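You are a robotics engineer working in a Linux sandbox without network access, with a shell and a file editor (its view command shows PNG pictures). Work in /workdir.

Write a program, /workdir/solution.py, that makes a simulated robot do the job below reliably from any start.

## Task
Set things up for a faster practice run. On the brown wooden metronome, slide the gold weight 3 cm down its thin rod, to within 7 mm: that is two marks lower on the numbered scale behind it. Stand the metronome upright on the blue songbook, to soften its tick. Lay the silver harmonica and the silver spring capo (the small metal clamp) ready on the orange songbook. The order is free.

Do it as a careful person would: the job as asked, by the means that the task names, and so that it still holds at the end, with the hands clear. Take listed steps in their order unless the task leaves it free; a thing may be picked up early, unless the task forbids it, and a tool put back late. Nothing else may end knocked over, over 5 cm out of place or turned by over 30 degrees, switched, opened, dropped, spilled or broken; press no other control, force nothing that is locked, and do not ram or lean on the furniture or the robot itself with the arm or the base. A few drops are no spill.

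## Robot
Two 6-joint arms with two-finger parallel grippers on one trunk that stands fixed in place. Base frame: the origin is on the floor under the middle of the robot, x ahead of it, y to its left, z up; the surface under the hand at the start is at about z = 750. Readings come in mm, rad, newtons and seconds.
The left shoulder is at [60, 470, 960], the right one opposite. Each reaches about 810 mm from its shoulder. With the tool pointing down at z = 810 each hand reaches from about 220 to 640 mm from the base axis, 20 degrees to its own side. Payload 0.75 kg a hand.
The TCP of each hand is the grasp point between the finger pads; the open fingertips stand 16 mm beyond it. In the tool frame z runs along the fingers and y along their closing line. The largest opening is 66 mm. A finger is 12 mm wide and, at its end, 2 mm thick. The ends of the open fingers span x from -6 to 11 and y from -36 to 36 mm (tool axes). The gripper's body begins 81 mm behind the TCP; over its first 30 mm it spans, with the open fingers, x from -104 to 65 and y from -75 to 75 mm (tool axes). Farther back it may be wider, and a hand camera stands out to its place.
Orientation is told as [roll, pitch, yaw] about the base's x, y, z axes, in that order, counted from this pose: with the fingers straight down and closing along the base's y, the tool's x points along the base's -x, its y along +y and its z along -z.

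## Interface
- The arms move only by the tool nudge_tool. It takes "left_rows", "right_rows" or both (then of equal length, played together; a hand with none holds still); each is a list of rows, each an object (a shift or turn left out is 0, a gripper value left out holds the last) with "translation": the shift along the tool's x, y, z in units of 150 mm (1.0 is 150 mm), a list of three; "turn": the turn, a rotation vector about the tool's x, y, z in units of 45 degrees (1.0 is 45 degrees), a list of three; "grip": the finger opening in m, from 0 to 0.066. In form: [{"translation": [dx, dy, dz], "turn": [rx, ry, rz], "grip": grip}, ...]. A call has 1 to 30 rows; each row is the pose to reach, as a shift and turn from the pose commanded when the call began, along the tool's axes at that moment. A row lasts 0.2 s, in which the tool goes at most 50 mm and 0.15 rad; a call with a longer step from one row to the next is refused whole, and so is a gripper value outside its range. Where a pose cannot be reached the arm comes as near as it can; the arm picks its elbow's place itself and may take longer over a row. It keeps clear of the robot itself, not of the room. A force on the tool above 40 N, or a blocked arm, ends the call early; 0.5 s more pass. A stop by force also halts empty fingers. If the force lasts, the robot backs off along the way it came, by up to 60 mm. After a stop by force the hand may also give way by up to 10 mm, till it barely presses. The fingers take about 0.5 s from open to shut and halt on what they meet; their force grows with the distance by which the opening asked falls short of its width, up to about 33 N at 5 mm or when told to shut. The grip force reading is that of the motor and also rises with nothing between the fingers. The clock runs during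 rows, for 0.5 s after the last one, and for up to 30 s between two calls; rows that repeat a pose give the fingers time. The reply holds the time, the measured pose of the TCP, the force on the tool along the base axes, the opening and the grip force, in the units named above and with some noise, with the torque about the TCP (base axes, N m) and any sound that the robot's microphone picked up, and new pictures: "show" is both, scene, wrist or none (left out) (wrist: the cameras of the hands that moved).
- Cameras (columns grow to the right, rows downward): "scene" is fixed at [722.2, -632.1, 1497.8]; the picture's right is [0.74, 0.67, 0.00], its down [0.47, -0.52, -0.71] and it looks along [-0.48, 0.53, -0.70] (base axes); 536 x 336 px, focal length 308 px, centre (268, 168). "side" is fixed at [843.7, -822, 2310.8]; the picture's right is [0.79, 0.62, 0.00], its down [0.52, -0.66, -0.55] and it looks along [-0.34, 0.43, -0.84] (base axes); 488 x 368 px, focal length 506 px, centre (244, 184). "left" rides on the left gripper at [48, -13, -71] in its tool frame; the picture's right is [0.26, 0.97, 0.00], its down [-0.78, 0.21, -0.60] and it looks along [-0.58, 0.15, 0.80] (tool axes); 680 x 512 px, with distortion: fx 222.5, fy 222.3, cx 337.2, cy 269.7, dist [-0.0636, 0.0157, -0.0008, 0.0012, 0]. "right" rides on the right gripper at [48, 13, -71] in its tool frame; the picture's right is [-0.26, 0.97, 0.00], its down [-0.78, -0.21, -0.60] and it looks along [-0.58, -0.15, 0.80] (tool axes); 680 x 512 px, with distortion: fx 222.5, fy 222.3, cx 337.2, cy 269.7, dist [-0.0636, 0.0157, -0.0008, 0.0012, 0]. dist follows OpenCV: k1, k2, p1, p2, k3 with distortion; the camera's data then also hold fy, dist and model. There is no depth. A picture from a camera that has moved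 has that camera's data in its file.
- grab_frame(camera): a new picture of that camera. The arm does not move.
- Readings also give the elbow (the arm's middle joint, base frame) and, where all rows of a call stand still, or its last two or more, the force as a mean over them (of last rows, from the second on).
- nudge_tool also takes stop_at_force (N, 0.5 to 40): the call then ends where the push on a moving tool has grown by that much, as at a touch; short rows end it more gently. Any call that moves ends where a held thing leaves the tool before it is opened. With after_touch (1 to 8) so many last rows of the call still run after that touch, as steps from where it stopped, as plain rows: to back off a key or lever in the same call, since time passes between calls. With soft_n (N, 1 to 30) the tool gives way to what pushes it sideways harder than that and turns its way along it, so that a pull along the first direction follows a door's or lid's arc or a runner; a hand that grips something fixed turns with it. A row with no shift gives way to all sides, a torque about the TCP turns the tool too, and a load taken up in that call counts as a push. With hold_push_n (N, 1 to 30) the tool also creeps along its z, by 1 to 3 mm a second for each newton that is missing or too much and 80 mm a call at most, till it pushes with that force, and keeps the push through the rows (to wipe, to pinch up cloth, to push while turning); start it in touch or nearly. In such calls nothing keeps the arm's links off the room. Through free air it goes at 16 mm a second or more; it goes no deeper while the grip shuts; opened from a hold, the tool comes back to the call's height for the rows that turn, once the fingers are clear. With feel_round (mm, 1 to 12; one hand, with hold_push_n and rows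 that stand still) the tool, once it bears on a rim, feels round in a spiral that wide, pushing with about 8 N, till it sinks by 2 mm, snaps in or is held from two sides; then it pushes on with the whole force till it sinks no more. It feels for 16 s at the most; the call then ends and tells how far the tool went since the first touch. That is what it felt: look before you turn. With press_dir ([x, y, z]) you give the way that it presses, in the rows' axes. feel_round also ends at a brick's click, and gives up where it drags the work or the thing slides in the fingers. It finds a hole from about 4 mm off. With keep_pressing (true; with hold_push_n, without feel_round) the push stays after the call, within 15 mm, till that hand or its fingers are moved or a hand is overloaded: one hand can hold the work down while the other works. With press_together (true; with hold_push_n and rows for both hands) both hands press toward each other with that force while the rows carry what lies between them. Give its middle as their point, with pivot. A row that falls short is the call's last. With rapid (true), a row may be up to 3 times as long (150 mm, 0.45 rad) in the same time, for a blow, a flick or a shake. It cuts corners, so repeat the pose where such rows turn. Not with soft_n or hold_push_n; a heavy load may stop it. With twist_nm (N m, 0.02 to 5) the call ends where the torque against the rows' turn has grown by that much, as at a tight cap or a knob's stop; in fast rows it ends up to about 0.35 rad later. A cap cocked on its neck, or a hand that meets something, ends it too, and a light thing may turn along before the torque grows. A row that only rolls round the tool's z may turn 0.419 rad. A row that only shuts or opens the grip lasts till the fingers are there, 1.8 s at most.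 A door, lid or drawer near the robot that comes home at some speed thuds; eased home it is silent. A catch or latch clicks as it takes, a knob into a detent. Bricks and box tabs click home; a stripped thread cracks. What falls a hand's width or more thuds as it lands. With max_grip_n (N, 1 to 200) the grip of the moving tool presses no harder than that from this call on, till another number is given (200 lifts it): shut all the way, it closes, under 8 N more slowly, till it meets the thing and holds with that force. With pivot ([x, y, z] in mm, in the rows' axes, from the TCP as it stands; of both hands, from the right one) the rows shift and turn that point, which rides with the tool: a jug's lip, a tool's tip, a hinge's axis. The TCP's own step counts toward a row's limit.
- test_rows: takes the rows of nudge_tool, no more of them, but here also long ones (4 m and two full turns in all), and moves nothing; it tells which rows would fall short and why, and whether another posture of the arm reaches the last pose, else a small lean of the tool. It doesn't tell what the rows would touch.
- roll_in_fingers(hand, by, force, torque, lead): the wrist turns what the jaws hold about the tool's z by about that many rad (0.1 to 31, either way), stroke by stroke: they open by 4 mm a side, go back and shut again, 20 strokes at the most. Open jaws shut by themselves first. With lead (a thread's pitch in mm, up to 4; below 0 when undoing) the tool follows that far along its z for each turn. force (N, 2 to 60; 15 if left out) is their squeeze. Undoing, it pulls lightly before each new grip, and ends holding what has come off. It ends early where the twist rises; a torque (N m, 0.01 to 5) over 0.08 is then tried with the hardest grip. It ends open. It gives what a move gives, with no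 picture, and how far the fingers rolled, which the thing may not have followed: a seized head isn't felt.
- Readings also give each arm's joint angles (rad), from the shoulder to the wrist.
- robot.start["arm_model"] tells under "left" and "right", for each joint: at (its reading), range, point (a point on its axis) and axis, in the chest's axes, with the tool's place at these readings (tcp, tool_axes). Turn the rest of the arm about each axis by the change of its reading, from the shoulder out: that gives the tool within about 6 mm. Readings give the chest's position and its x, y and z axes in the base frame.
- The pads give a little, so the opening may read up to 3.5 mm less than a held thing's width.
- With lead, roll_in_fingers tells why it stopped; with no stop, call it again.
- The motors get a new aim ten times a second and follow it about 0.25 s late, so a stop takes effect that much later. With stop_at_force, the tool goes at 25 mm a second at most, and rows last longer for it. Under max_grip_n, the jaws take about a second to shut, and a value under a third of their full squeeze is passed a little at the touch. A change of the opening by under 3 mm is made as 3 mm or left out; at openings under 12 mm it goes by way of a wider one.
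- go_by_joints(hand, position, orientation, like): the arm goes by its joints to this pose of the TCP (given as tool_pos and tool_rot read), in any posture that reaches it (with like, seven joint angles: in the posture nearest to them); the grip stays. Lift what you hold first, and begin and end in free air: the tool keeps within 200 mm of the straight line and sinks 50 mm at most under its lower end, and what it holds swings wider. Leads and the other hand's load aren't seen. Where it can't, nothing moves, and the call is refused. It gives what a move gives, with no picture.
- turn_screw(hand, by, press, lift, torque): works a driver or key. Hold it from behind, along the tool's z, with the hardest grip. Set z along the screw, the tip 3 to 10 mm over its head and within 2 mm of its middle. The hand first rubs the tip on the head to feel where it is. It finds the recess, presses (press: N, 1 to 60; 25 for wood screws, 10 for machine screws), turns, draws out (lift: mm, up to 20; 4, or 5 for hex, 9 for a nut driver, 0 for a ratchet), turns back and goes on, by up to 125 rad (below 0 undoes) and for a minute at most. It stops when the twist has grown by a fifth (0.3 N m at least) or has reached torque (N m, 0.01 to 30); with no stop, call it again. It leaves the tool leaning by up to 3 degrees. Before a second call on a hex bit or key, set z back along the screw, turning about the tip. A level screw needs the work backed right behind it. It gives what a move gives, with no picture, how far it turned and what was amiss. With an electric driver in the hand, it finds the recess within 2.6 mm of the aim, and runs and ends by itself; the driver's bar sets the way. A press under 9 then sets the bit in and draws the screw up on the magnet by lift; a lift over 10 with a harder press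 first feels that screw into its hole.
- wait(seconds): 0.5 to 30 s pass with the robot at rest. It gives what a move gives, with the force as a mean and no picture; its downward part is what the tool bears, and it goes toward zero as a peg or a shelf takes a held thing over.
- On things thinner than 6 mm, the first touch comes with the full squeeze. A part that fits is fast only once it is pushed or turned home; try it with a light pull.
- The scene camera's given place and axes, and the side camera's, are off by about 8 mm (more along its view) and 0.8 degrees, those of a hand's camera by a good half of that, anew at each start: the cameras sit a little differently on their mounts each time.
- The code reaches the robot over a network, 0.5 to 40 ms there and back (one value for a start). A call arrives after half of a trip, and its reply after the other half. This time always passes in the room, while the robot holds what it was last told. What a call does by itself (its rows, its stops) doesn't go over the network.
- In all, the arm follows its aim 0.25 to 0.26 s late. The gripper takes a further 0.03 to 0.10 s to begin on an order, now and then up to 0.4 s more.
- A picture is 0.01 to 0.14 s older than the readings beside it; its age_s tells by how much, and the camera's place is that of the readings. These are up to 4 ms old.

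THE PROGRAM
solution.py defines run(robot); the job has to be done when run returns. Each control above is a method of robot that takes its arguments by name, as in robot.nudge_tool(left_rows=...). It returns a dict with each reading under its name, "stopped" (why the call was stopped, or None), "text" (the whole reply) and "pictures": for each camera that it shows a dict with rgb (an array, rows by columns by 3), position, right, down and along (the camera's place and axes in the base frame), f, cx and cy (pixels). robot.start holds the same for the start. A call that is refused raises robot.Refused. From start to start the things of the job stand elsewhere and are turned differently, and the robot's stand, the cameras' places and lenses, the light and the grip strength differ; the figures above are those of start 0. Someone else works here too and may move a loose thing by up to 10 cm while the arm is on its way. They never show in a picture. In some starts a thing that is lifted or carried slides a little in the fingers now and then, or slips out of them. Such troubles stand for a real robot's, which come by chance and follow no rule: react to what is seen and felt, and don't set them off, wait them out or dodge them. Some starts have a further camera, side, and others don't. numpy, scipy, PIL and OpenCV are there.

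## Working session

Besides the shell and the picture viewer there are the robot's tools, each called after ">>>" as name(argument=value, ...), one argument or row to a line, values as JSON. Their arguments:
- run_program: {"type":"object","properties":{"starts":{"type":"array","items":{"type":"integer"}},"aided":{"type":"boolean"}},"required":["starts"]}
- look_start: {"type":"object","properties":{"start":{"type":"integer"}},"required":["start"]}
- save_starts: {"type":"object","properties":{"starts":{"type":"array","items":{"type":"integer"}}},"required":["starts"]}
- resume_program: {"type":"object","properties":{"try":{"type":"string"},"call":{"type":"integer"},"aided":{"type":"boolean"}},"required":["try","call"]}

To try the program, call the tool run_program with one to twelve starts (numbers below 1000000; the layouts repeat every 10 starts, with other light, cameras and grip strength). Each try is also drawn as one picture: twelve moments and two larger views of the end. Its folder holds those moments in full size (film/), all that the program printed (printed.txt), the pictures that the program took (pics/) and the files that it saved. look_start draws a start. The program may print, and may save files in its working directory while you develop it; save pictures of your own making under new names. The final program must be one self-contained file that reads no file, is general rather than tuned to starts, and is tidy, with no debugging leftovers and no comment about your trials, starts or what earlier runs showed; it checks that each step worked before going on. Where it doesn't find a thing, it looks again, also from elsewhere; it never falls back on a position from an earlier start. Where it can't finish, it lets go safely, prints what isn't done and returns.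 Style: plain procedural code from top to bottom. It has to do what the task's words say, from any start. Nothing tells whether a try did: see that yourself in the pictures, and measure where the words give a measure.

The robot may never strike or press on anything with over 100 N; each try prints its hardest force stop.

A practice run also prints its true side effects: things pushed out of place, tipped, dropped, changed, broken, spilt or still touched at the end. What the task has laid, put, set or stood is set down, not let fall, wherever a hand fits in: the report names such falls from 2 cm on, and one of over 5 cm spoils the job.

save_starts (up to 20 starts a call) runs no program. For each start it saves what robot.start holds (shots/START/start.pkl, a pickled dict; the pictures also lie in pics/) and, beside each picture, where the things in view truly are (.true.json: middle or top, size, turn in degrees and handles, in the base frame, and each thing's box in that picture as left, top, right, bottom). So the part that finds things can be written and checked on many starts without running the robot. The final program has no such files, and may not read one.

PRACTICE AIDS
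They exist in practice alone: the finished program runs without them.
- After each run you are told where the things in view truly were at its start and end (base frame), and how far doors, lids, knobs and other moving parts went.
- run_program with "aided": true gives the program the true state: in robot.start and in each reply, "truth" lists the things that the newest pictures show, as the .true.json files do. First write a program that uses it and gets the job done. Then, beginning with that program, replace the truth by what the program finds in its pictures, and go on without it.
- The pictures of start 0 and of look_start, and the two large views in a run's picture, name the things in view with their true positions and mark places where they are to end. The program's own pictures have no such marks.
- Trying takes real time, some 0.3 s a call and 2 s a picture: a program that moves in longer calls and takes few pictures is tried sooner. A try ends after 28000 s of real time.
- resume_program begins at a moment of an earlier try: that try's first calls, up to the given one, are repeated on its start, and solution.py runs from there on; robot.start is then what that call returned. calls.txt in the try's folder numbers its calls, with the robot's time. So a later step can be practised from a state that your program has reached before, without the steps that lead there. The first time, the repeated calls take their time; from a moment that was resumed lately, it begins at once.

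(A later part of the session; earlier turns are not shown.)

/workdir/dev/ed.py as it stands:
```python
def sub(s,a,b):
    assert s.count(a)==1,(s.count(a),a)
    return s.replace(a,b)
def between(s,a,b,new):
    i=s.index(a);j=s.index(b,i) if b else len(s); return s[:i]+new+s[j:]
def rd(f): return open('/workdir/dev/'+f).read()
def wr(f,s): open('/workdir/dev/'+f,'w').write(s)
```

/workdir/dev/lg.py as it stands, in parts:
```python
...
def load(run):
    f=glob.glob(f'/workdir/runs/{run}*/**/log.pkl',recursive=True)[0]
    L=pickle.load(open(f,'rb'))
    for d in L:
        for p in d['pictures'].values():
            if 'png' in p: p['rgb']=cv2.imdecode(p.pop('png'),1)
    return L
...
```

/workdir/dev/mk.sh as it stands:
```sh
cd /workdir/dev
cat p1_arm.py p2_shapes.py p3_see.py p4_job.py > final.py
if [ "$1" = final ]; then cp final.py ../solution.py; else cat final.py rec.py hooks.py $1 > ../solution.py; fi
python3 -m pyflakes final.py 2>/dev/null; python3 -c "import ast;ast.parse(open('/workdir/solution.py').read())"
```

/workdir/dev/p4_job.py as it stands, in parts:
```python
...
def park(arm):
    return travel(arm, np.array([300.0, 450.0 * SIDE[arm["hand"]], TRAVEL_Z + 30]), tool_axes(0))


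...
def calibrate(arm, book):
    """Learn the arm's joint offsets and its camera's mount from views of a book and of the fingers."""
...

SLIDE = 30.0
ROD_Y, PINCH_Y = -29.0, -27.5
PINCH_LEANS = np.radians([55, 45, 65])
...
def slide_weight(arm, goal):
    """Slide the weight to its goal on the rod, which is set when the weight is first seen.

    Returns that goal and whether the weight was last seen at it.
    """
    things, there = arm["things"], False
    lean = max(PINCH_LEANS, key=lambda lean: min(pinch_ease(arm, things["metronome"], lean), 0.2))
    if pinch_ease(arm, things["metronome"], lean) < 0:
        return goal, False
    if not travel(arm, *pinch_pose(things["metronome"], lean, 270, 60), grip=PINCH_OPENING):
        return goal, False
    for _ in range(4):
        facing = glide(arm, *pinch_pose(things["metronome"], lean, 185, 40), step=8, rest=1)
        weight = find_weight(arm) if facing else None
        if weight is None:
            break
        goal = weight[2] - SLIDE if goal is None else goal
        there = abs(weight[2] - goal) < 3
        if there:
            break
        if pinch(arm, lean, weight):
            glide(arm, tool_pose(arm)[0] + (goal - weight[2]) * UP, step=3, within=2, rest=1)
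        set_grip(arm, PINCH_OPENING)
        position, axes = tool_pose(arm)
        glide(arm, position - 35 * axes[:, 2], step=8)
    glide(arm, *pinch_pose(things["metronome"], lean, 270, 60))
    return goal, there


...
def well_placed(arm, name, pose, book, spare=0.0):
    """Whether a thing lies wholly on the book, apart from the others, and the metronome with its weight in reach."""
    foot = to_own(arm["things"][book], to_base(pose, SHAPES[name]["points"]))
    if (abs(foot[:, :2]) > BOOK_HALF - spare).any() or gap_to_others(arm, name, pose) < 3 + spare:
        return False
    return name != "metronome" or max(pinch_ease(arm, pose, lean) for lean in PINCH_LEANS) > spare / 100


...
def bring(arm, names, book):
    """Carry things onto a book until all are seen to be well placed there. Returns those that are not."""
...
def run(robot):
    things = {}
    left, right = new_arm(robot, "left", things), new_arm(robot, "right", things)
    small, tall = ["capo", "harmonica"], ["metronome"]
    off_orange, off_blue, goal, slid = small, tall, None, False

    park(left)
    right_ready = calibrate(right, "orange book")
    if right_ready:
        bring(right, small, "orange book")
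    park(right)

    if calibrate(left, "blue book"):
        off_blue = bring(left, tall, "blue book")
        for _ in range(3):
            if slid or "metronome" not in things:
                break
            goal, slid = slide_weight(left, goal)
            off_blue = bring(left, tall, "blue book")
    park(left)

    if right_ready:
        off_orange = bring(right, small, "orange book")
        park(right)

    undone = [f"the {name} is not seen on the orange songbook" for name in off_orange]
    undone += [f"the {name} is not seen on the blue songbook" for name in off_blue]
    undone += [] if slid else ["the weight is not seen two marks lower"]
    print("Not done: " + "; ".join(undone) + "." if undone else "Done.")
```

```bash
cd /workdir/dev; cat p1_arm.py p2_shapes.py
```

```text
import cv2
import numpy as np
from scipy.spatial.transform import Rotation

# Lengths are in mm, angles in rad; positions are in the base frame unless said otherwise.
SIDE = {"left": 1, "right": -1}
UP = np.array([0.0, 0.0, 1.0])
FINGERS_DOWN = np.diag([-1.0, 1.0, -1.0])
TABLE_Z = 750.0
TRAVEL_Z = 1030.0
OPEN = 66.0
FINGERTIP = np.array([3.5, 0.0, 16.0])

UPPER_ARM, ELBOW_SET, FOREARM, WRIST_TO_TCP = 300.0, 60.0, 300.0, 200.0
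JOINT_LOW = np.array([-2.9, -1.6, 0.55, -2.9, 0.3, -2.95])
JOINT_HIGH = np.array([2.9, 1.15, 2.9, 2.9, 2.12, 2.95])
# How far a joint's command runs ahead of the joint while it turns backward or forward.
LEAD_BACK = np.array([-3.0, -29.0, -17.0, -3.0, -3.0, -4.0]) / 1000
LEAD_FORWARD = np.array([3.0, -3.0, 0.0, 3.0, 4.0, 5.0]) / 1000


# ---------------------------------------------------------------- geometry

def turn(vector):
    return cv2.Rodrigues(np.asarray(vector, float))[0]


def turn_vector(matrix):
    return Rotation.from_matrix(matrix).as_rotvec()


def about_z(angle):
    c, s = np.cos(angle), np.sin(angle)
    return np.array([[c, -s, 0], [s, c, 0], [0, 0, 1.0]])


def about_y(angle):
    c, s = np.cos(angle), np.sin(angle)
    return np.array([[c, 0, s], [0, 1.0, 0], [-s, 0, c]])


def wrap(angle, period=2 * np.pi):
    return (angle + period / 2) % period - period / 2


def tool_axes(heading, lean=0.0):
    """Fingers down, leaning toward the heading; the camera sits behind them."""
    return about_z(heading) @ about_y(-lean) @ FINGERS_DOWN


def upright(axes):
    """The tool's axes with the same heading and no lean."""
    return tool_axes(np.arctan2(-axes[0, 1], axes[1, 1]))


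def attitude(pose):
    """The axes of a thing whose pose is (x, y, z of its foot, yaw, pitch, roll), or of many."""
    return Rotation.from_euler("ZYX", pose[..., 3:]).as_matrix()


def to_base(pose, points):
    return np.asarray(points, float) @ attitude(pose).T + pose[:3]


def to_own(pose, points):
    return (np.asarray(points, float) - pose[:3]) @ attitude(pose)


# ---------------------------------------------------------------- arms

def shoulder(hand):
    return np.array([60.0, 470.0 * SIDE[hand], 960.0])


def forward(hand, q):
    """The TCP's position and axes at the six joint angles q."""
    s = -SIDE[hand]
    waist = about_z(s * q[0])
    forearm = waist @ about_y(q[1] + q[2])
    axes = forearm @ about_z(s * q[3]) @ about_y(q[4]) @ about_z(s * q[5])
    elbow = shoulder(hand) + waist @ about_y(q[1]) @ [ELBOW_SET, 0, UPPER_ARM]
    return elbow + FOREARM * forearm[:, 2] + WRIST_TO_TCP * axes[:, 2], axes


def inverse(hand, position, axes):
    """Joint angles for a pose of the TCP, with the elbow up and the wrist bent down."""
    s = -SIDE[hand]
    wrist = position - WRIST_TO_TCP * axes[:, 2] - shoulder(hand)
    upper, kink = np.hypot(ELBOW_SET, UPPER_ARM), np.arctan2(ELBOW_SET, UPPER_ARM)
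    bend = np.arccos(np.clip((wrist @ wrist - upper**2 - FOREARM**2) / (2 * upper * FOREARM), -1, 1))
    waist = np.arctan2(wrist[1], wrist[0])
    lift = (np.arctan2(np.hypot(wrist[0], wrist[1]), wrist[2])
            - np.arctan2(FOREARM * np.sin(bend), upper + FOREARM * np.cos(bend)))
    m = (about_z(waist) @ about_y(lift + bend)).T @ axes
    return np.array([s * waist, lift - kink, bend + kink, s * np.arctan2(m[1, 2], m[0, 2]),
                     np.arccos(np.clip(m[2, 2], -1, 1)), s * np.arctan2(m[2, 1], -m[2, 0])])


def new_arm(robot, hand, things):
    """All that is known of one arm: its last readings and command, its calibration, and the things' poses."""
    arm = {"robot": robot, "hand": hand, "reply": robot.start, "cal": np.zeros(12), "table": TABLE_Z, "things": things}
    arm["command"] = read_joints(arm) + (LEAD_BACK + LEAD_FORWARD) / 2
    return arm


def read_pose(arm):
    axes = Rotation.from_euler("xyz", arm["reply"][arm["hand"] + "_tool_rot"]).as_matrix() @ FINGERS_DOWN
    return np.array(arm["reply"][arm["hand"] + "_tool_pos"], float), axes


def read_joints(arm):
    return inverse(arm["hand"], *read_pose(arm))


def opening(arm):
    return arm["reply"][arm["hand"] + "_grip_width"]


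def tool_pose(arm):
    """Where the TCP truly is: the readings, corrected by the calibration."""
    return forward(arm["hand"], read_joints(arm) + arm["cal"][:6])


def joints_for(arm, position, axes):
    return inverse(arm["hand"], position, axes) - arm["cal"][:6]


def margin(path):
    """How far the joints stay from their limits along a path; below 0 it cannot be followed."""
    path = np.atleast_2d(path)
    if len(path) > 1 and np.abs(np.diff(path, axis=0)).max() > 1.0:
        return -1.0
    return min((path - JOINT_LOW).min(), (JOINT_HIGH - path).min())


def straight_path(arm, start, goal, step=25.0, spin=None):
    """Joint angles along a straight line between two poses."""
    (p0, r0), (p1, r1) = start, goal
    spin = turn_vector(r1 @ r0.T) if spin is None else spin
    count = int(np.ceil(max(np.linalg.norm(p1 - p0) / step, np.linalg.norm(spin) / (0.004 * step), 1)))
    return np.array([joints_for(arm, p0 + u * (p1 - p0), turn(u * spin) @ r0)
                     for u in np.arange(1, count + 1) / count])


def nudge(arm, rows, **options):
    """Send rows to the arm. False if they were refused or stopped."""
    try:
        arm["reply"] = arm["robot"].nudge_tool(**{arm["hand"] + "_rows": rows}, **options)
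    except arm["robot"].Refused:
        return False
    if arm["reply"]["stopped"]:
        arm["command"] = read_joints(arm)
    return not arm["reply"]["stopped"]


def play(arm, path, grip=None, rest=0, touch=False, **options):
    """Follow a path of joint angles, leading each joint by its friction. False if it was stopped.

    What the arm lags beyond that is put down to sag and made up by the next move, unless it may be in `touch`.
    """
    for first in range(0, len(path), 20):
        last = read_joints(arm)
        lead = arm["command"] - last
        origin, axes = forward(arm["hand"], arm["command"])
        rows = []
        for q in path[first:first + 20]:
            lead = lead + np.clip(np.clip(lead + 3 * (q - last), LEAD_BACK, LEAD_FORWARD) - lead, -0.014, 0.014)
            last = q
            p, r = forward(arm["hand"], q + lead)
            rows.append({"translation": (axes.T @ (p - origin) / 150).tolist(),
                         "turn": (turn_vector(axes.T @ r) / (np.pi / 4)).tolist()})
        if first + 20 >= len(path):
            rows += [dict(rows[-1]) for _ in range(rest)]
        if grip is not None:
            rows[0]["grip"] = grip / 1000
        if not nudge(arm, rows, **options):
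            return False
        reached = read_joints(arm)
        arm["command"] = last + lead if touch else np.clip(last + lead, reached + LEAD_BACK, reached + LEAD_FORWARD)
    return True


def glide(arm, position, axes=None, step=25.0, within=None, **options):
    """Move in a straight line; with `within`, correct until the TCP is that near. False if it fails."""
    axes = tool_pose(arm)[1] if axes is None else axes
    for _ in range(4):
        path = straight_path(arm, tool_pose(arm), (position, axes), step)
        if margin(path[-1]) < -0.05 or margin(path) < -0.3 or not play(arm, path, **options):
            return False
        if within is None or np.linalg.norm(tool_pose(arm)[0] - position) < within:
            break
    return True


def swing(arm, position, axes, **options):
    """Move through free air with the joints turning evenly and the TCP not dipping on its way."""
    hand, start, goal = arm["hand"], read_joints(arm), joints_for(arm, position, axes)
    if margin(goal) < -0.05:
        return False
    poses = [forward(hand, q) for q in np.linspace(start, goal, 21)]
    pace = max(max(np.linalg.norm(p1 - p0) / 35, np.linalg.norm(turn_vector(r1 @ r0.T)) / 0.11)
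               for (p0, r0), (p1, r1) in zip(poses, poses[1:]))
    poses = [forward(hand, q) for q in np.linspace(start, goal, int(20 * pace) + 2)]
    lowest = min(poses[0][0][2], poses[-1][0][2])
    return play(arm, [inverse(hand, np.r_[p[:2], max(p[2], lowest)], r) for p, r in poses[1:]], **options)


def set_grip(arm, width, **options):
    """Open or shut the fingers in place and return the opening that they reach."""
    for _ in range(3):
        if nudge(arm, [{"grip": width / 1000}, {}, {}], **options):
            break
    return opening(arm)


# ---------------------------------------------------------------- shapes

FOOT = [(0, 1), (1, 2), (2, 3), (3, 0)]
TOP = [(4, 5), (5, 6), (6, 7), (7, 4)]
POSTS = [(0, 4), (1, 5), (2, 6), (3, 7)]
BOOKS = ("blue book", "orange book")
BOOK_HALF, BOOK_HEIGHT = np.array([75.2, 105.2]), 11.7


def block(low, high):
    """Corners of a block between two level rectangles, each (z, x from, x to, y from, y to)."""
    return np.array([[x, y, z] for z, x0, x1, y0, y1 in (low, high)
                     for x, y in ((x0, y0), (x1, y0), (x1, y1), (x0, y1))], float)


def planes(corners):
    faces = np.array([(0, 3, 2), (4, 5, 6), (0, 1, 5), (1, 2, 6), (2, 3, 7), (3, 0, 4)])
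    a, b, c = corners[faces.T]
    normals = np.cross(b - a, c - a)
    normals /= np.linalg.norm(normals, axis=1, keepdims=True)
    return normals, (normals * a).sum(1)


def edges(corners, pairs):
    return [(corners[a], corners[b]) for a, b in pairs]


def rim(half_x, half_y, z):
    return edges(block(*[(z, -half_x, half_x, -half_y, half_y)] * 2), FOOT)


def dots(lines, pitch):
    """Evenly spaced points along lines, and the lines' directions there."""
    points, tangents = [], []
    for a, b in np.array(lines, float):
        length = np.linalg.norm(b - a)
        count = max(int(length / pitch), 1)
        points += [a + (b - a) * k / (count + 1) for k in range(1, count + 1)]
        tangents += [(b - a) / length] * count
    return np.array(points), np.array(tangents)


def hidden(solids, points, eye):
    """Which points have one of the solids between themselves and the eye."""
    covered = np.zeros(len(points), bool)
    for normals, offsets in solids:
        height, slope = points @ normals.T - offsets + 0.2, (eye - points) @ normals.T + 1e-9
        crossing = -height / slope
        covered |= np.where(slope < 0, crossing, 0).max(1) < np.where(slope > 0, crossing, 1).min(1)
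    return covered


def make_shape(blocks, lines, pitch, coloured=None, plain=None):
    """Blocks that hide what is behind them, lines that show as edges, lines with and without the thing's colour."""
    shape = {"solids": [planes(corners) for corners in blocks]}
    shape["points"], shape["tangents"] = dots(lines, pitch)
    if coloured:
        shape["coloured"], shape["plain"] = dots(coloured, 4 * pitch)[0], dots(plain, 4 * pitch)[0]
    return shape


def book_shape():
    body = block((0, -75.2, 75.2, -105.2, 105.2), (BOOK_HEIGHT, -75.2, 75.2, -105.2, 105.2))
    return make_shape([body], edges(body, TOP + FOOT), 7, rim(62, 92, 12), rim(90, 120, 12))


def metronome_shape():
    """Its front, with the scale and the rod, faces its own -y."""
    plinth = block((0, -58, 58, -55.8, 55.8), (6.1, -58, 58, -55.8, 55.8))
    chest = block((6.1, -54.5, 54.5, -52.6, 52.6), (63.7, -43.6, 43.6, -45, 40.1))
    tower = block((63.7, -43.6, 43.6, -20.9, 40.1), (205, -16.2, 16.2, -20.9, 8.7))
    cap = block((205, -18.4, 18.4, -22.4, 10.4), (221.2, -1.5, 1.5, -7.5, -4.5))
    scale = np.array([[-13.5, -21.4, 68.6], [13.5, -21.4, 68.6], [13.5, -21.4, 199.3], [-13.5, -21.4, 199.3]])
    ledge = [(chest[4], chest[5]), (chest[4], tower[0]), (chest[5], tower[1]), (tower[0], tower[1])]
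    lines = (edges(plinth, TOP + FOOT) + edges(chest, POSTS) + ledge + edges(tower, POSTS)
             + edges(cap, FOOT + POSTS) + edges(scale, FOOT))
    wood = [line for s in (-1, 1) for line in (
        [(s * 55, -38, 10), (s * 20, -17, 190)], [(s * 55, 38, 10), (s * 20, 5, 190)],
        [(s * 43, 5, 70), (s * 18, -9, 200)], [(s * 43, -5, 70), (s * 18, -3, 200)],
        [(s * 4, 39.5, 70), (s * 4, 10.5, 200)], [(s * 9, 39.5, 70), (s * 9, 10.5, 200)],
        [(s * 40, 53, 10), (s * 25, 30, 115)], [(s * 32, -21.5, 70), (s * 18, -21.5, 160)])]
    pale = [[(x, -22, 80), (x, -22, 200)] for x in (-7, -4, 4, 7)]
    return make_shape([plinth, chest, tower, cap], lines, 5, wood, pale + rim(74, 72, 0))


def weight_shape():
    """The metronome's sliding weight about its middle, with the pale scale behind it."""
    body = block((-8.8, -6.4, 6.4, -2.8, 2.8), (6.5, -9.1, 9.1, -2.8, 2.8))
    face = [[(x, -3, -12), (x, -3, 9)] for x in (-4, 0, 4)]
    scale = [[(x, 7.5, z), (x, 7.5, z + 12)] for x in (-7, 7) for z in (-36, 12)]
    return make_shape([body], edges(body, TOP + FOOT + POSTS), 1, face, scale)


def harmonica_shape():
    body = block((2, -49.5, 49.5, -13.2, 13.2), (18, -49.5, 49.5, -13.2, 13.2))
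    middle = [[(-55, y, 20), (55, y, 20)] for y in (-6, 6)]
    return make_shape([body], edges(body, TOP + FOOT), 3, middle, rim(60, 25, 10))


def capo_shape():
    """Round bars on a pivot at its origin; the two jaws point along its own -x."""
    bars = np.array([[-62, 11.2, -10, 11.2], [-10, 11.2, -2, 4], [1.9, -5.7, 9.9, -49.3], [6, 0.4, 17, 2.4],
                     [22, -1, 43.1, -37.9], [-51.7, -5, -30.4, -9], [-30.4, -9, -5, -2]])
    bars = np.insert(bars.reshape(-1, 2, 2), 2, 5.0, axis=2)
    along = (bars[:, 1] - bars[:, 0])[:, None]
    across = np.cross(UP, along / np.linalg.norm(along, axis=2, keepdims=True))
    lines = [*(bars + 3.9 * across), *(bars - 3.9 * across)]
    lines += [(bars[k, end] - 3.9 * across[k, 0], bars[k, end] + 3.9 * across[k, 0])
              for k, end in ((0, 0), (2, 1), (4, 1))]
    beside = [*(bars + 11 * across)[[0, 2, 4]], *(bars - 11 * across)[[0, 2, 4]]]
    return make_shape([], lines, 2, [*bars[:5]], beside)


def finger_shape(width):
    """The tips of both fingers in the tool frame."""
    blocks = [block((-34, -19.3, 18.6, *sorted((s * (width / 2 + 5), s * (width / 2 + 23.9)))),
                    (16, -1.4, 8.5, *sorted((s * (width / 2 - 0.1), s * (width / 2 + 1.8))))) for s in (-1, 1)]
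    return make_shape(blocks, edges(blocks[0], [(1, 5), (3, 7), (6, 7)]) + edges(blocks[1], [(2, 6), (0, 4), (4, 5)]), 2)


def finger_blocks(width, spare):
    """Both fingers in full, grown by `spare`."""
    sections = (((-42, -22, 21, 28), (16, -1.5, 8.5, 2)), ((-66, -22, 31, 30), (-42, -22, 26, 28)),
                ((-95, -16, 22, 30), (-66, -16, 22, 30)))
    return [block(*[(z + spare * (z > 0), x0 - spare, x1 + spare,
                     *sorted((s * (width / 2 - spare), s * (width / 2 + thick + spare))))
                    for z, x0, x1, thick in section]) for section in sections for s in (-1, 1)]


SHAPES = {"blue book": book_shape(), "orange book": book_shape(), "metronome": metronome_shape(),
          "weight": weight_shape(), "harmonica": harmonica_shape(), "capo": capo_shape()}
```

```bash
cd /workdir/dev; cat p3_see.py; cat rec.py hooks.py drop.py an.py t16.py off.py
```

```text
# ---------------------------------------------------------------- pictures

# Spread of a calibration: six joint offsets, the camera's turn and shift on its mount, the table's height.
CAL_SPREAD = np.array([0.02, 0.008, 0.008, 0.05, 0.025, 0.02, 0.006, 0.006, 0.003, 4.0, 3.5, 5.5, 1.0])
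# Spread of one picture's turn and shift from where the calibration puts it.
VIEW_SPREAD = np.array([0.0015, 0.0015, 0.0015, 0.35, 0.35, 0.35])


def make_view(arm):
    """The hand camera's picture in the last reply, with the readings that place it."""
    picture = arm["reply"]["pictures"][arm["hand"]]
    view = {"joints": read_joints(arm), "opening": opening(arm), "slack": np.zeros(6),
            "image": cv2.GaussianBlur(np.asarray(picture["rgb"], np.float32), (0, 0), 0.8),
            "focus": np.array([picture["f"], picture.get("fy", picture["f"])]),
            "centre": np.array([picture["cx"], picture["cy"]]),
            "lens": np.array(picture.get("dist", np.zeros(5)), float)}
    place_camera(arm, view)
    mask_fingers(arm, view)
    return view


def mount(hand, cal):
    """The camera's place and axes in the tool frame."""
    axes = about_z(np.radians(-14.85 * SIDE[hand])) @ about_y(np.radians(-36.65)) @ about_z(np.pi / 2)
    return np.array([48, -13 * SIDE[hand], -71]) + cal[9:], turn(cal[6:9]) @ axes


def camera_pose(hand, view, cal):
    position, axes = forward(hand, view["joints"] + cal[:6])
    eye, camera = mount(hand, cal)
    return position + axes @ eye + view["slack"][3:], turn(view["slack"][:3]) @ axes @ camera


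def place_camera(arm, view):
    view["eye"], view["axes"] = camera_pose(arm["hand"], view, arm["cal"])


def project(view, points):
    local = (points - view["eye"]) @ view["axes"]
    depth = np.maximum(local[..., 2], 1.0)
    x, y = local[..., 0] / depth, local[..., 1] / depth
    k1, k2, p1, p2 = view["lens"][:4]
    r = x * x + y * y
    gain = 1 + r * (k1 + r * k2)
    return np.stack([x * gain + 2 * p1 * x * y + p2 * (r + 2 * x * x),
                     y * gain + p1 * (r + 2 * y * y) + 2 * p2 * x * y], -1) * view["focus"] + view["centre"]


def sample(image, pixels):
    """Values of an image at pixel positions; 0 outside of it."""
    grid = np.clip(pixels, -9, 9999).reshape(len(pixels), -1, 2).astype(np.float32)
    return cv2.remap(image, grid, None, cv2.INTER_LINEAR).reshape(pixels.shape[:-1] + image.shape[2:])


def mask_fingers(arm, view):
    """Note in the view which pixels show the room rather than the fingers."""
    rows, columns = view["image"].shape[:2]
    grid = np.mgrid[1.5:rows:4, 1.5:columns:4][::-1].transpose(1, 2, 0)
    matrix = np.array([[view["focus"][0], 0, view["centre"][0]], [0, view["focus"][1], view["centre"][1]], [0, 0, 1]])
    flat = cv2.undistortPoints(grid.reshape(-1, 1, 2), matrix, view["lens"])[:, 0]
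    eye, axes = mount(arm["hand"], arm["cal"])
    ends = eye + 500 * np.c_[flat, np.ones(len(flat))] @ axes.T
    fingers = finger_blocks(view["opening"], 1.0 if arm["cal"].any() else 4.0)
    free = ~hidden([planes(corners) for corners in fingers], ends, eye)
    free = cv2.erode(free.reshape(grid.shape[:2]).astype(np.float32), np.ones((3, 3)), borderValue=0)
    view["free"] = cv2.resize(free, (columns, rows))


def trace(view, points, tangents):
    """Pixels of points on lines, and the lines' normals there."""
    pixels = project(view, points)
    along = project(view, points + 0.2 * tangents) - pixels
    return pixels, along[..., ::-1] * [-1, 1] / (np.linalg.norm(along, axis=-1, keepdims=True) + 1e-9)


def outline(view, name, pose):
    """The visible points on a thing's lines: in its own frame, as pixels, and the lines' normals there."""
    shape = SHAPES[name]
    pixels, normals = trace(view, to_base(pose, shape["points"]), shape["tangents"] @ attitude(pose).T)
    shown = (sample(view["free"], pixels) > 0.5) & ~hidden(shape["solids"], shape["points"], to_own(pose, view["eye"]))
    return shape["points"][shown], pixels[shown], normals[shown]


def match_edges(view, pixels, normals, reach):
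    """For each pixel, the likeliest edge within reach along its normal, and a weight for it."""
    steps = np.arange(-reach - 1, reach + 1.01, 0.5)
    along = normals[:, ::-1] * [1, -1]
    grid = (pixels[:, None, None] + steps[:, None, None] * normals[:, None, None]
            + np.arange(-2, 3)[:, None] * along[:, None, None])
    profile = sample(view["image"], grid).mean(2)
    slope = np.linalg.norm(profile[:, 2:] - profile[:, :-2], axis=2)
    before, here, after = slope[:, :-2], slope[:, 1:-1], slope[:, 2:]
    steps = steps[2:-2]
    merit = ((here >= after) & (here > before)) * here / (here + 8) * np.exp(-0.5 * (steps / reach) ** 2)
    best = np.arange(len(pixels)), merit.argmax(1)
    before, here, after = before[best], here[best], after[best]
    shift = steps[best[1]] + 0.25 * np.clip((before - after) / np.minimum(before - 2 * here + after, -1e-6), -1, 1)
    return pixels + shift[:, None] * normals, (merit[best] > 0) * here**2 / (here**2 + 25)


def camera_levers(arm, view):
    """How the camera turns and shifts with each value of its arm's calibration."""
    levers = []
    for change in np.eye(12) * 1e-4:
        eye, axes = camera_pose(arm["hand"], view, arm["cal"] + change)
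        spin = axes @ view["axes"].T
        levers.append(np.r_[spin[2, 1], spin[0, 2], spin[1, 0], eye - view["eye"]] * 1e4)
    return np.array(levers).T


def misfit(view, points, normals, found, weight, reach):
    """How far points lie from their edges, robust weights, and how that changes with a point and the camera."""
    pixels = project(view, points)
    error = ((found - pixels) * normals).sum(1)
    by_point = np.stack([((project(view, points + e) - pixels) * normals).sum(1) * 100 for e in np.eye(3) / 100], 1)
    return (error, weight / (1 + (error / (0.3 * reach)) ** 2) ** 2, by_point,
            np.c_[np.cross(by_point, points - view["eye"]), -by_point])


def finger_equations(arm, view, reach):
    """What the fingers' edges in a view tell about the camera's mount."""
    shape = finger_shape(view["opening"])
    eye, axes = mount(arm["hand"], arm["cal"])
    view = dict(view, eye=eye, axes=axes)
    shown = ~hidden(shape["solids"], shape["points"], eye)
    pixels, normals = trace(view, shape["points"][shown], shape["tangents"][shown])
    error, weight, _, by_camera = misfit(view, shape["points"][shown], normals,
                                         *match_edges(view, pixels, normals, reach), reach)
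    return np.arange(6, 12), by_camera, error, weight / 2


def fit(arm, views, name, reaches, calibrate=False):
    """Lay a thing's lines on the edges in the views, by moving the thing and, a little, the cameras.

    With `calibrate` the arm's calibration and the table's height are fitted along with them.
    """
    things = arm["things"]
    tilt = 0.05 if name == "metronome" and things[name][4:].any() else 0.0
    spread = np.r_[CAL_SPREAD * calibrate, 30, 30, 0.3, tilt, tilt, np.tile(VIEW_SPREAD, len(views))]
    for reach in reaches:
        matches = []
        for v, view in enumerate(views):
            place_camera(arm, view)
            own, pixels, normals = outline(view, name, things[name])
            if len(own) > 5:
                matches.append((v, own, normals, *match_edges(view, pixels, normals, reach)))
        for _ in range(3):
            pose = things[name]
            equations = [finger_equations(arm, view, 2 * reach) for view in views if calibrate and reach < 5]
            for v, own, *match in matches:
                points = to_base(pose, own)
                error, weight, by_point, by_camera = misfit(views[v], points, *match, reach)
                by_cal = by_camera @ (camera_levers(arm, views[v]) if calibrate else np.zeros((6, 12)))
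                by_turn = np.cross(points - pose[:3], by_point) @ about_z(pose[3])[:, ::-1]
                rows = np.c_[by_cal, by_point[:, 2], by_point[:, :2], by_turn, by_camera]
                equations.append((np.r_[np.arange(18), 18 + 6 * v + np.arange(6)], rows, error, weight))
            drift = np.r_[arm["cal"], arm["table"] - TABLE_Z, np.zeros(5), np.ravel([view["slack"] for view in views])]
            normal, pull = np.eye(len(spread)), -drift / np.where(spread > 0, spread, np.inf)
            for columns, rows, error, weight in equations:
                rows = rows * spread[columns]
                normal[np.ix_(columns, columns)] += rows.T @ (rows * weight[:, None])
                pull[columns] += rows.T @ (weight * error)
            step = spread * np.linalg.solve(normal, pull)
            arm["cal"], arm["table"] = arm["cal"] + step[:12], arm["table"] + step[12]
            things[name] = pose + step[[13, 14, 12, 15, 16, 17]]
            for view, change in zip(views, step[18:].reshape(-1, 6)):
                view["slack"] = view["slack"] + change
                place_camera(arm, view)


# ---------------------------------------------------------------- finding things

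def ramp(value, zero, one):
    return np.clip((value - zero) / (one - zero), 0, 1)


def colour_map(view, name):
    """For each pixel, from 0 to 1, how well it has the thing's colour."""
    red, green, blue = np.log(view["image"] + 5).transpose(2, 0, 1)
    light = (red + green + blue) / 3
    light = light - np.percentile(light[view["free"] > 0.5], 40)
    warm, yellow = red - green, green - blue
    if name == "blue book":
        return ramp(light, 0.2, 0.6) * ramp(warm, 0, -0.2) * ramp(yellow, 0, -0.1)
    if name == "orange book":
        return ramp(light, 0.3, 0.7) * ramp(warm, 0, 0.1) * ramp(yellow, 0.05, 0.3)
    if name == "metronome":
        return ramp(warm - 0.3 * yellow, 0.03, 0.15) * ramp(light, 1.1, 0.7)
    if name == "weight":
        return ramp(yellow - warm, 0.15, 0.35)
    return ramp(light + 3 * warm, -0.3, 0.4) * ramp(abs(yellow), 0.3, 0.15) * ramp(warm, 0.2, 0.08)


def feature_map(view, name, blur):
    """For each pixel: the doubled direction of the edges near it, its colour from -1 to 1, and whether it is free."""
    gx, gy = (cv2.Sobel(np.sqrt(view["image"] + 5), -1, *order) for order in ((1, 0), (0, 1)))
    power = (gx * gx + gy * gy).sum(2) + 1.3
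    layers = np.stack([(gx * gx - gy * gy).sum(2) / power, 2 * (gx * gy).sum(2) / power,
                       2 * colour_map(view, name) - 1], 2) * view["free"][..., None]
    layers = cv2.GaussianBlur(layers, (0, 0), blur)
    layers[..., :2] *= np.hypot(1, 0.5 * blur)
    return np.dstack([layers, view["free"]]).astype(np.float32)


def rate(view, features, name, poses, count):
    """For each pose of a thing, how well its edges and its colour agree with the view, and how much of it shows."""
    shape = SHAPES[name]
    thin = max(len(shape["points"]) // count, 1)
    parts = shape["points"][::thin], shape["coloured"], shape["plain"]
    own, ends = np.concatenate(parts), np.cumsum([len(part) for part in parts])[:2]
    axes = attitude(poses)
    middle = own.mean(0)
    eyes = np.einsum("ni,nij->nj", view["eye"] - poses[:, :3], axes) - middle
    ways, way = np.unique(np.round(3 * eyes / np.linalg.norm(eyes, axis=1, keepdims=True)), axis=0, return_inverse=True)
    facing = np.array([~hidden(shape["solids"], own, middle + 100 * w) for w in ways])[way.ravel()]
    points = own @ axes.transpose(0, 2, 1) + poses[:, None, :3]
    pixels, normals = trace(view, points[:, :ends[0]], shape["tangents"][::thin] @ axes.transpose(0, 2, 1))
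    values = sample(features, np.concatenate([pixels, project(view, points[:, ends[0]:])], 1))
    on_edge, coloured, plain = np.split(values, ends, 1)
    nx, ny = normals[..., 0], normals[..., 1]
    terms = on_edge[..., 0] * (nx * nx - ny * ny) + on_edge[..., 1] * 2 * nx * ny, coloured[..., 2], -plain[..., 2]
    facing = np.split(facing, ends, 1)
    edge, inside, outside, shown = [(term * seen).sum(1) / (seen.sum(1) + 1e-9)
                                    for term, seen in zip((*terms, on_edge[..., 3]), (*facing, facing[0]))]
    return edge, (inside + outside) / 2, shown


def settle(arm, name, poses):
    """Lay a thing's poses on what is under them: the table, a book, or, aslant, the table and a book's edge."""
    poses[:, 2], poses[:, 4:] = arm["table"], 0
    points, axes, highest = SHAPES[name]["points"], attitude(poses), np.zeros(len(poses))
    foot = points[points[:, 2] < points[:, 2].min() + 1][::3] * [1, 1, 0]
    middle = foot.mean(0)
    for book in [arm["things"][book] for book in BOOKS if book in arm["things"] and name not in BOOKS]:
        over = to_own(book, poses[:, :3] + axes @ middle)[:, :2]
        way = np.einsum("ni,nij->nj", (np.clip(over, -BOOK_HALF, BOOK_HALF) - over) @ attitude(book).T[:2], axes)
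        gap = np.linalg.norm(way, axis=1)
        way /= gap[:, None] + 1e-9
        reach = way @ (foot - middle).T
        slope = (gap < reach.max(1)) * BOOK_HEIGHT / (gap - reach.min(1) + 1e-9)
        height = np.where(gap > 0, -slope * reach.min(1), BOOK_HEIGHT)
        on, highest = height > highest, np.maximum(height, highest)
        poses[on, 2] = arm["table"] + (height - slope * (way @ middle))[on]
        poses[on, 4:] = (slope[:, None] * way[:, :2] * [-1, 1])[on]
    return poses


def search(arm, view, name, centre, span):
    """The pose within `span` of the centre at which a thing agrees best with the view."""
    step = np.linalg.norm(view["eye"] - centre[:3]) / 28
    yaw_step = step / np.linalg.norm(SHAPES[name]["points"][:, :2], axis=1).max()
    period = 2 * np.pi if name in ("metronome", "capo") else np.pi
    grid = np.mgrid[-span:span:step, -span:span:step, :1, :period:yaw_step, :1, :1].T.reshape(-1, 6)
    grid[:, :2] += centre[:2]
    around = np.mgrid[-1:2, -1:2, :1, -1:2, :1, :1].T.reshape(-1, 6) * [step, step, 0, yaw_step, 0, 0]
    stages = [(feature_map(view, name, blur), *stage)
              for blur, *stage in ((4, 50, 120, 1 / 3), (2, 100, 20, 1 / 6), (1, 200, 3, 1 / 12), (1, 500, 1, 0))]
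    winners = []
    for poses in np.array_split(grid, 8 if name == "metronome" else 4):
        for features, count, keep, spacing in stages:
            parts = np.array_split(settle(arm, name, poses), len(poses) // 3000 + 1)
            edge, colour, _ = np.concatenate([rate(view, features, name, part, count) for part in parts], 1)
            score = np.minimum(edge, 1) + 0.7 * colour
            poses = (poses[np.argsort(-score)[:keep], None] + spacing * around).reshape(-1, 6)
        winners.append((score.max(), poses[0]))
    return max(winners, key=lambda winner: winner[0])[1]


def agreement(view, name, pose):
    """How well the visible part of a thing at this pose agrees with a view in edges and colour; how much shows."""
    edge, colour, shown = np.ravel(rate(view, feature_map(view, name, 1), name, pose[None], 500))
    return edge / max(shown, 0.2), colour / max(shown, 0.2), shown


def look(arm):
    nudge(arm, [{}], show="wrist")
    return make_view(arm)


# ---------------------------------------------------------------- recording (development only)
import pickle
LOG=[]
TAG=['']
class Rec:
    def __init__(s,robot):
        s.r=robot; s.Refused=robot.Refused; s.start=s.note(robot.start,'start',{})
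    def note(s,r,call,k):
        d={a:b for a,b in r.items() if a!='pictures'}; d['tag']=TAG[0]; d['call']=call
        d['args']={a:(b if 'rows' not in a else [b[0],b[-1],len(b)]) for a,b in k.items()}
        d['pictures']={}
        for c,p in (r.get('pictures') or {}).items():
            p=dict(p); p['png']=cv2.imencode('.png',p.pop('rgb'))[1]; d['pictures'][c]=p
        LOG.append(d); return r
    def __getattr__(s,n):
        return lambda **k: s.note(getattr(s.r,n)(**k),n,k)
def dump(): pickle.dump(LOG,open('log.pkl','wb'))
def truth_of(r):
    T={}
    for t in r['truth']:
        n={'ukulele capo':'capo'}.get(t['name'],t['name'])
        if n=='songbook': n='blue book' if t['centre'][1]>-20 else 'orange book'
        if 'yaw' in t and 'ukulele' not in n and 'spray' not in n: T[n]=np.r_[t['centre'][:2],t['foot_top_z'][0]+2*(n=='capo'),np.radians(t['yaw']),0,0]
    if 'capo' in T: T['capo'][:3]=to_base(T['capo'],[22.8,15.3,0])
    return T

# ---------------------------------------------------------------- dev hooks
import time as _t, traceback as _tb
np.set_printoptions(precision=2,suppress=True,linewidth=200)
DEV=[];DEPTH=[0];STATE=[]
def _fmt(x):
    if isinstance(x,dict): return 'ok' if 'cost' not in x else 'grip%s w%d c%.1f'%(x['position'].round(),x['width'],x['cost'])
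    if isinstance(x,np.ndarray): return str(x.round(2)) if x.size<7 else ''
    if isinstance(x,(tuple,list)): return '('+','.join(_fmt(y) for y in x[:6])+')'
    if isinstance(x,float): return '%.2f'%x
    return str(x)
def _hook(n,extra=None):
    f=globals().get(n)
    if f is None: return
    def g(*a,**k):
        i=len(DEV);DEV.append('');DEPTH[0]+=1;c=len(LOG)-1;old=TAG[0];r='EXC'
        if n not in('look','glide','swing','look_at','set_grip'): TAG[0]=n+' '+' '.join(x for x in a if isinstance(x,str))
        try:
            r=f(*a,**k);return r
        finally:
            DEPTH[0]-=1;TAG[0]=old
            try: e=extra(a,k,r) if extra else ''
            except Exception as ex: e=repr(ex)
            DEV[i]='%s[%d] %s %s -> %s %s'%(' '*DEPTH[0],c,n,' '.join(_fmt(x) for x in a if isinstance(x,(str,float,int))),_fmt(r),e)
    globals()[n]=g
def _st(a): return (a[0]['reply']['stopped'] or '')
def _mv(a,k,r): return 'to %s err %s F %s %s'%(a[1].round(),(tool_pose(a[0])[0]-a[1]).round(1),a[0]['reply'][a[0]['hand']+'_wrist_force'],_st(a))
def _th(a,k,r):
    p=a[0]['things'].get(a[1]);STATE.append((len(LOG)-1,a[0]['hand'],a[0]['cal'].copy(),a[0]['table'],{n:q.copy() for n,q in a[0]['things'].items()},[]))
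    return '' if p is None else '%s %s'%(p[:3].round(1),round(np.degrees(wrap(p[3])),1))+(' tilt %s'%np.degrees(p[4:]).round(1) if p[4:].any() else '')
for n in ('carry','take','bring','let_go','slide_weight','plan_carry','agreement','find_weight','move_held','pinch'): _hook(n)
for n in ('find','track'): _hook(n,_th)
_hook('glide',_mv)
_hook('swing',lambda a,k,r:'' if r else _mv(a,k,r))
_hook('set_grip',lambda a,k,r:str(a[0]['reply'][a[0]['hand']+'_gripper_force'])+_st(a))
_hook('calibrate',lambda a,k,r:'%s %s %.1f '%(np.degrees(a[0]['cal'][:9]),a[0]['cal'][9:],a[0]['table'])+_th(a,k,r))
_run=run
def run(robot):
    try: _run(Rec(robot))
    finally:
        for i,d in enumerate(LOG):
            if d.get('stopped'): DEV.append('STOP %d %s %s: %s'%(i,d['tag'],d['stopped'],d['text'][:200].replace('\n',' ')))
        dump();open('dev.txt','w').write('\n'.join(DEV)+'\n');pickle.dump(STATE,open('state.pkl','wb'))

# ---------------------------------------------------------------- dev: let go near the book's edge, to test the recovery
_play=play; DROPPED=set(); RNG=[None]
def play(arm,path,**k):
    t=TAG[0].split()
    if t[:1]==['move_held'] and t[1] not in DROPPED and not k:
        name=t[1]; book=arm['things']['blue book' if name=='metronome' else 'orange book']
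        RNG[0]=RNG[0] or np.random.default_rng(int(abs(arm['robot'].start['right_tool_pos'][0])*10))
        d=arm.setdefault('d'+name,RNG[0].uniform(*((-5,60) if name=='metronome' else (-5,42))))
        for i,q in enumerate(path):
            p=abs(to_own(book,forward(arm['hand'],q+arm['cal'][:6])[0])[:2])
            if np.linalg.norm(np.maximum(p-BOOK_HALF,0))+min(max(p-BOOK_HALF),0)<d:
                DROPPED.add(name); _play(arm,path[:i+1]); nudge(arm,[{'grip':min(opening(arm)+16,66)/1000},{},{}]); DEV.append('DROP %s %.0f'%(name,d)); return False
    return _play(arm,path,**k)
import pickle,glob,sys,re,numpy as np
def one(p):
    L=pickle.load(open(p+'/log.pkl','rb')); D=open(p+'/dev.txt').read().split('\n'); out=[]
    ev=[]
    for k,l in enumerate(D):
        m=re.match(r' *\[(\d+)\] (\w+) (.*?) -> (\S*)',l)
        if l.startswith('STOP'): ev.append('STOP'+l[5:8]+('slip' if 'left the tool' in l else ' '+l[8:110]))
        elif m and m[4] in('False','None') and m[2] in('track','find','glide','swing','pinch','find_weight','take','carry','calibrate','plan_carry'):
            ev.append('%s:%s %s'%(m[1],m[2],m[3][:5])+(D[k+1].split('->')[-1].strip() if m[2]=='track' else ''))
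    H={}
    for d in L:
        if d['tag'].startswith('move_held') and 'truth' in d:
            n=d['tag'].split()[1]; h='left' if n=='metronome' else 'right'
            t=[t for t in d['truth'] if t['name'].endswith(n)]
            if t: H.setdefault(n,[]).append((t[0]['foot_top_z'][0]-750,t[0].get('tilt',0),d[h+'_wrist_force'][2]))
    for n,h in H.items():
        h=np.array(h); out.append('%s h%d..%d end%d tilt%d F%d'%(n[:3],h[1:-3,0].min() if len(h)>4 else -1,h[:,0].max(),h[-1,0]-12,h[:,1].max(),h[-1,2]))
    F=[round(d[('left' if 'metronome' in d['tag'] else 'right')+'_wrist_force'][2]) for d in L if d['tag'].startswith('take') and d['args'].get('touch') is None and d['args'].get('max_grip_n')]
    W=['%s/%d'%(m[1],float(m[2])) for l in D for m in [re.search(r'set_grip 0 -> (\d+\.\d)\d* ([\d.]+)',l)] if m]
    ag=[float(re.search(r'\(([-\d.]+)',D[k+1])[1]) for k,l in enumerate(D) if re.match(r' *\[\d+\] track .* -> ok',l)]
    print(p.split('/')[-1],len(L),open(p+'/printed.txt').read().strip()[-60:],'|',' ; '.join(out),'| grips',*W,'Fz',F,'minedge',min(ag or [0]),'|',*ev)
for a in sys.argv[1:]:
    for p in sorted(glob.glob('/workdir/runs/%s*'%a),key=lambda p:(p[:17],len(p),p)): one(p)
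from off import *
import sys
def loadq(run): return pickle.load(open(glob.glob(f'/workdir/runs/{run}*/log.pkl')[0],'rb'))
def tr(run,name,hand,a,b):
    L=loadq(run)
    for i in range(a,b):
        d=L[i];print(i,d['tag'][:14],d['time'],d[hand+'_tool_pos'],d[hand+'_wrist_force'],d[hand+'_grip_width'],d[hand+'_gripper_force'],[(t['centre'],t.get('foot_top_z'),t.get('yaw'),t.get('tilt')) for t in d.get('truth',[]) if t['name'].endswith(name)],d['stopped'] or '',d.get('sound',''))
if __name__=='__main__': tr(sys.argv[1],sys.argv[2],sys.argv[3],int(sys.argv[4]),int(sys.argv[5]))
import sys,time,types
from lg import *
for f in ('p1_arm.py','p2_shapes.py','p3_see.py','p4_job.py','rec.py'): exec(open('/workdir/dev/'+f).read())
RUNS=['006_start0','007_start3','007_start6','007_start7','007_start9']
def views_of(L,hand,arm=None):
    arm=arm or new_arm(types.SimpleNamespace(start=L[0]),hand,{}); V=[]
    for d in L[1:]:
        if hand in d['pictures']:
            arm['reply']=d; v=make_view(arm); v['tag']=d['tag']; v['rgb']=d['pictures'][hand]['rgb']; v['truth']=truth_of(d) if 'truth' in d else {}; V.append(v)
    return arm,V
def draw(v,things,names=None,g=0.75,s=1,mask=False,crop=None):
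    im=gam(v['rgb'][...,::-1],g).copy()
    if mask: im[v['free']<.5]//=2; im[v['free']<.5,2]+=40
    if s!=1: im=cv2.resize(im,None,fx=s,fy=s,interpolation=cv2.INTER_CUBIC)
    U=[]
    for n in (things if names is None else names):
        for u in outline(v,n,things[n])[1]:
            U.append(u); cv2.circle(im,tuple(int(x) for x in np.round(((u+.5)*s-.5)*16)),12,(0,255,0),-1,cv2.LINE_AA,4)
    if crop and U:
        c=(np.min(U,0)+np.max(U,0))/2*s; im=cv2.getRectSubPix(im,(crop,crop),(float(int(c[0]))+.5,float(int(c[1]))+.5))
    return lab(im,v.get('tag',''))
def save(ims,cols,name='a'): cv2.imwrite(f'/workdir/view/{name}.png',mont(ims,cols))
def calibrated(run,hand,L=None):
    L=L or load(run); C=pickle.load(open('/workdir/dev/cals.pkl','rb'))
    arm=new_arm(types.SimpleNamespace(start=L[0]),hand,{}); arm['cal'],arm['table'],arm['things']=C[run,hand]
    return views_of(L,hand,arm)
def tool_view(arm,v):
    w=dict(v); w['eye'],w['axes']=mount(arm['hand'],arm['cal']); return w
def states(run):
    L=load(run); S=pickle.load(open(glob.glob(f'/workdir/runs/{run}*/state.pkl')[0],'rb')); return L,S
def view_at(L,S,i):
    s=[s for s in S if s[0]>=i][0]; _,hand,cal,table,things,held=s
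    arm=new_arm(types.SimpleNamespace(start=L[0]),hand,{}); arm.update(reply=L[i],cal=cal.copy(),table=table,things={n:np.r_[p,0,0][:6] for n,p in things.items()},held=held)
    v=make_view(arm); v['rgb']=L[i]['pictures'][hand]['rgb']; v['tag']=str(i); return arm,v
```

```bash
cd /workdir/dev; cat > t23.py <<'E'
import pickle,glob,sys,json
for p in sorted(glob.glob('/workdir/runs/%s*'%sys.argv[1])):
    L=pickle.load(open(p+'/log.pkl','rb')); last=None; out=[]
    for i,d in enumerate(L):
        for t in d.get('truth',[]):
            if t['name']=='metronome':
                s=json.dumps({k:v for k,v in t.items() if k in('parts','joints','moving','handles')})
                if i==0 and p.endswith('start0'): print(t)
                break
    print(p)
E
python3 t23.py 011; grep -h "find_weight\|DROP\|slide_weight" /workdir/runs/011*/dev.txt
```

```text
{'name': 'metronome', 'centre': [356.0, 350.0, 861.0], 'size': [116.0, 112.0, 222.0], 'yaw': -69.0, 'tilt': 0, 'foot_top_z': [750.0, 972.0]}
/workdir/runs/011_start0
/workdir/runs/011_start1
/workdir/runs/011_start3
/workdir/runs/011_start4
/workdir/runs/011_start7
DROP capo -1
DROP harmonica 33
DROP metronome 38
[216] slide_weight  -> (108.00,True) 
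 [219] find_weight  -> [  0. -29. 138.] 
  [224] find_weight  -> [  0. -29. 138.] 
  [228] find_weight  -> [  0. -29. 138.] 
  [233] find_weight  -> [ -1. -29. 138.] 
 [240] find_weight  -> [  0.  -29.  107.5] 
DROP harmonica 40
DROP capo 17
DROP metronome 38
[211] slide_weight  -> (108.00,True) 
 [213] find_weight  -> [  0. -29. 138.] 
  [217] find_weight  -> [ -0.5 -29.  138. ] 
  [219] find_weight  -> [ -0.5 -29.  138. ] 
  [224] find_weight  -> [ -0.5 -29.  137.5] 
 [231] find_weight  -> [  0.5 -29.  106.5] 
DROP capo 34
DROP harmonica 41
DROP metronome 22
[218] slide_weight  -> (107.50,True) 
 [221] find_weight  -> [  0.  -29.  137.5] 
  [225] find_weight  -> [  0. -29. 138.] 
  [230] find_weight  -> [  0. -29. 138.] 
  [235] find_weight  -> [ -0.5 -29.  139. ] 
 [241] find_weight  -> [ -1. -29. 109.] 
DROP capo 28
DROP harmonica 1
DROP metronome 38
[212] slide_weight  -> (109.00,True) 
 [214] find_weight  -> [  0. -29. 139.] 
  [219] find_weight  -> [  0. -29. 139.] 
  [224] find_weight  -> [  0. -29. 139.] 
  [226] find_weight  -> [  0. -29. 139.] 
 [232] find_weight  -> [  0.5 -29.  109. ] 
DROP capo 26
DROP harmonica 32
DROP metronome 37
[212] slide_weight  -> (108.50,True) 
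 [214] find_weight  -> [  0.  -29.  138.5] 
  [218] find_weight  -> [  0. -29. 139.] 
  [221] find_weight  -> [  0.5 -29.  139. ] 
  [226] find_weight  -> [  0. -29. 139.] 
 [232] find_weight  -> [  0. -29. 108.] 
```

```bash
cd /workdir/runs; ls 010_start2; grep -h "find_weight\|slide_weight" 010*/dev.txt 009*/dev.txt | awk '{printf "%s ", $NF=="]"?$(NF-1):$NF} /slide/{print ""}' ; cat ../dev/ed.py
```

```text
calls.txt
dev.txt
film
film.png
log.pkl
pics
printed.txt
solution.py
state.pkl
(112.00,True) 
142.] 142.5] 142. 142.5] 113.5] (112.50,True) 
142.5] 142.5] 142.5] 142.5] 111.5] (113.00,True) 
143.] 143.5] 146.5] 145. 113.] (111.50,True) 
141.5] 142.5] 141.5] 142.5] 113.5] True 
142.] 142.] 142. 142. 111.] False 
174.5] 174.5] 174.5] 174.5] 174.5] True 
142.] 142.5] 142.] 143. 113.5] True 
142.5] 142.5] 142.5] 142.5] 113.] True 
141.5] 140.] 140.] 140. 139.5] 140.] 140. 140.5] 110.5] True 
142.] 142. 142.] 141.5] 113.] True 
142.5] 143.] 143. 143.5] 111.5] True 
142.] 142.] 142.] 142.5] 111.5] True 
142.5] 142.5] 142.] 142.5] 110.5] def sub(s,a,b):
    assert s.count(a)==1,(s.count(a),a)
    return s.replace(a,b)
def between(s,a,b,new):
    i=s.index(a);j=s.index(b,i) if b else len(s); return s[:i]+new+s[j:]
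def rd(f): return open('/workdir/dev/'+f).read()
def wr(f,s): open('/workdir/dev/'+f,'w').write(s)
```

```bash
cd /workdir/dev; python3 - <<'E'
from ed import *
s=rd('p4_job.py')
s=sub(s,'''SLIDE = 30.0
''','''# The marks of the scale, as heights of the weight's middle over the metronome's foot.
MARKS = np.arange(67.5, 200, 15)
''')
s=sub(s,'''    """Slide the weight to its goal on the rod, which is set when the weight is first seen.

    Returns that goal and whether the weight was last seen at it.
    """''','''    """Slide the weight to its goal: two marks under the one at which, or jolted down from which, it is first seen.

    Returns that goal and whether the weight was last seen at it.
    """''')
s=sub(s,'''        goal = weight[2] - SLIDE if goal is None else goal
''','''        goal = goal or MARKS[np.searchsorted(MARKS, weight[2] - 5) - 2]
''')
s=between(s,'''    if calibrate(left, "blue book"):''','''    park(left)

    if right_ready''','''    if calibrate(left, "blue book"):
        for _ in range(3):
            bring(left, tall, "blue book")
            if "metronome" not in things:
                break
            goal, slid = slide_weight(left, goal)
            if slid and well_placed(left, "metronome", things["metronome"], "blue book"):
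                break
        off_blue = bring(left, tall, "blue book")
''')
wr('p4_job.py',s)
E
python3 -c "
import numpy as np
M=np.arange(67.5,200,15)
for z in (85,133,138,142.5,147,174.5): print(z,M[np.searchsorted(M,z-5)-2])"
grep -n "find_weight\|track\|agreement" /workdir/runs/009_start2/dev.txt | tail -24; sh mk.sh; tail -30 ../solution.py | head -3
```

```text
85 187.5
133 112.5
138 112.5
142.5 112.5
147 112.5
174.5 142.5
274:    [187] agreement metronome -> (0.44,0.69,0.99) 
280:  [191] agreement blue book -> (1.01,0.91,1.00) 
284:  [194] agreement metronome -> (0.68,0.93,1.00) 
290:   [195] track metronome -> ok [456.8 383.3 750.2] 98.4
291:    [196] agreement metronome -> (0.48,0.73,1.00) 
293:   [197] track metronome -> ok [456.8 383.7 750.2] 98.5
294:    [198] agreement metronome -> (0.46,0.67,1.00) 
296:   [200] track metronome -> None [456.8 383.7 750.2] 98.5
297:    [201] agreement metronome -> (0.40,0.57,0.89) 
305: [204] find_weight  -> [ 11.5 -29.  174.5] 
306:  [204] track metronome -> ok [456.9 383.7 750.2] 98.2
307:   [205] agreement metronome -> (0.45,0.75,1.00) 
313: [206] find_weight  -> [ 11.5 -29.  174.5] 
314:  [206] track metronome -> ok [456.8 383.6 750.2] 98.3
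315:   [207] agreement metronome -> (0.46,0.80,0.87) 
321: [208] find_weight  -> [ 11.5 -29.  174.5] 
322:  [208] track metronome -> ok [456.6 383.9 750.2] 98.4
323:   [209] agreement metronome -> (0.48,0.80,0.88) 
329: [210] find_weight  -> [ 11.5 -29.  174.5] 
330:  [210] track metronome -> ok [456.5 383.6 750.2] 98.5
331:   [211] agreement metronome -> (0.48,0.80,0.88) 
337: [212] find_weight  -> [ 12.  -29.  174.5] 
338:  [212] track metronome -> ok [456.6 383.7 750.2] 98.3
339:   [213] agreement metronome -> (0.48,0.80,0.89) 
    if f is None: return
    def g(*a,**k):
        i=len(DEV);DEV.append('');DEPTH[0]+=1;c=len(LOG)-1;old=TAG[0];r='EXC'
```

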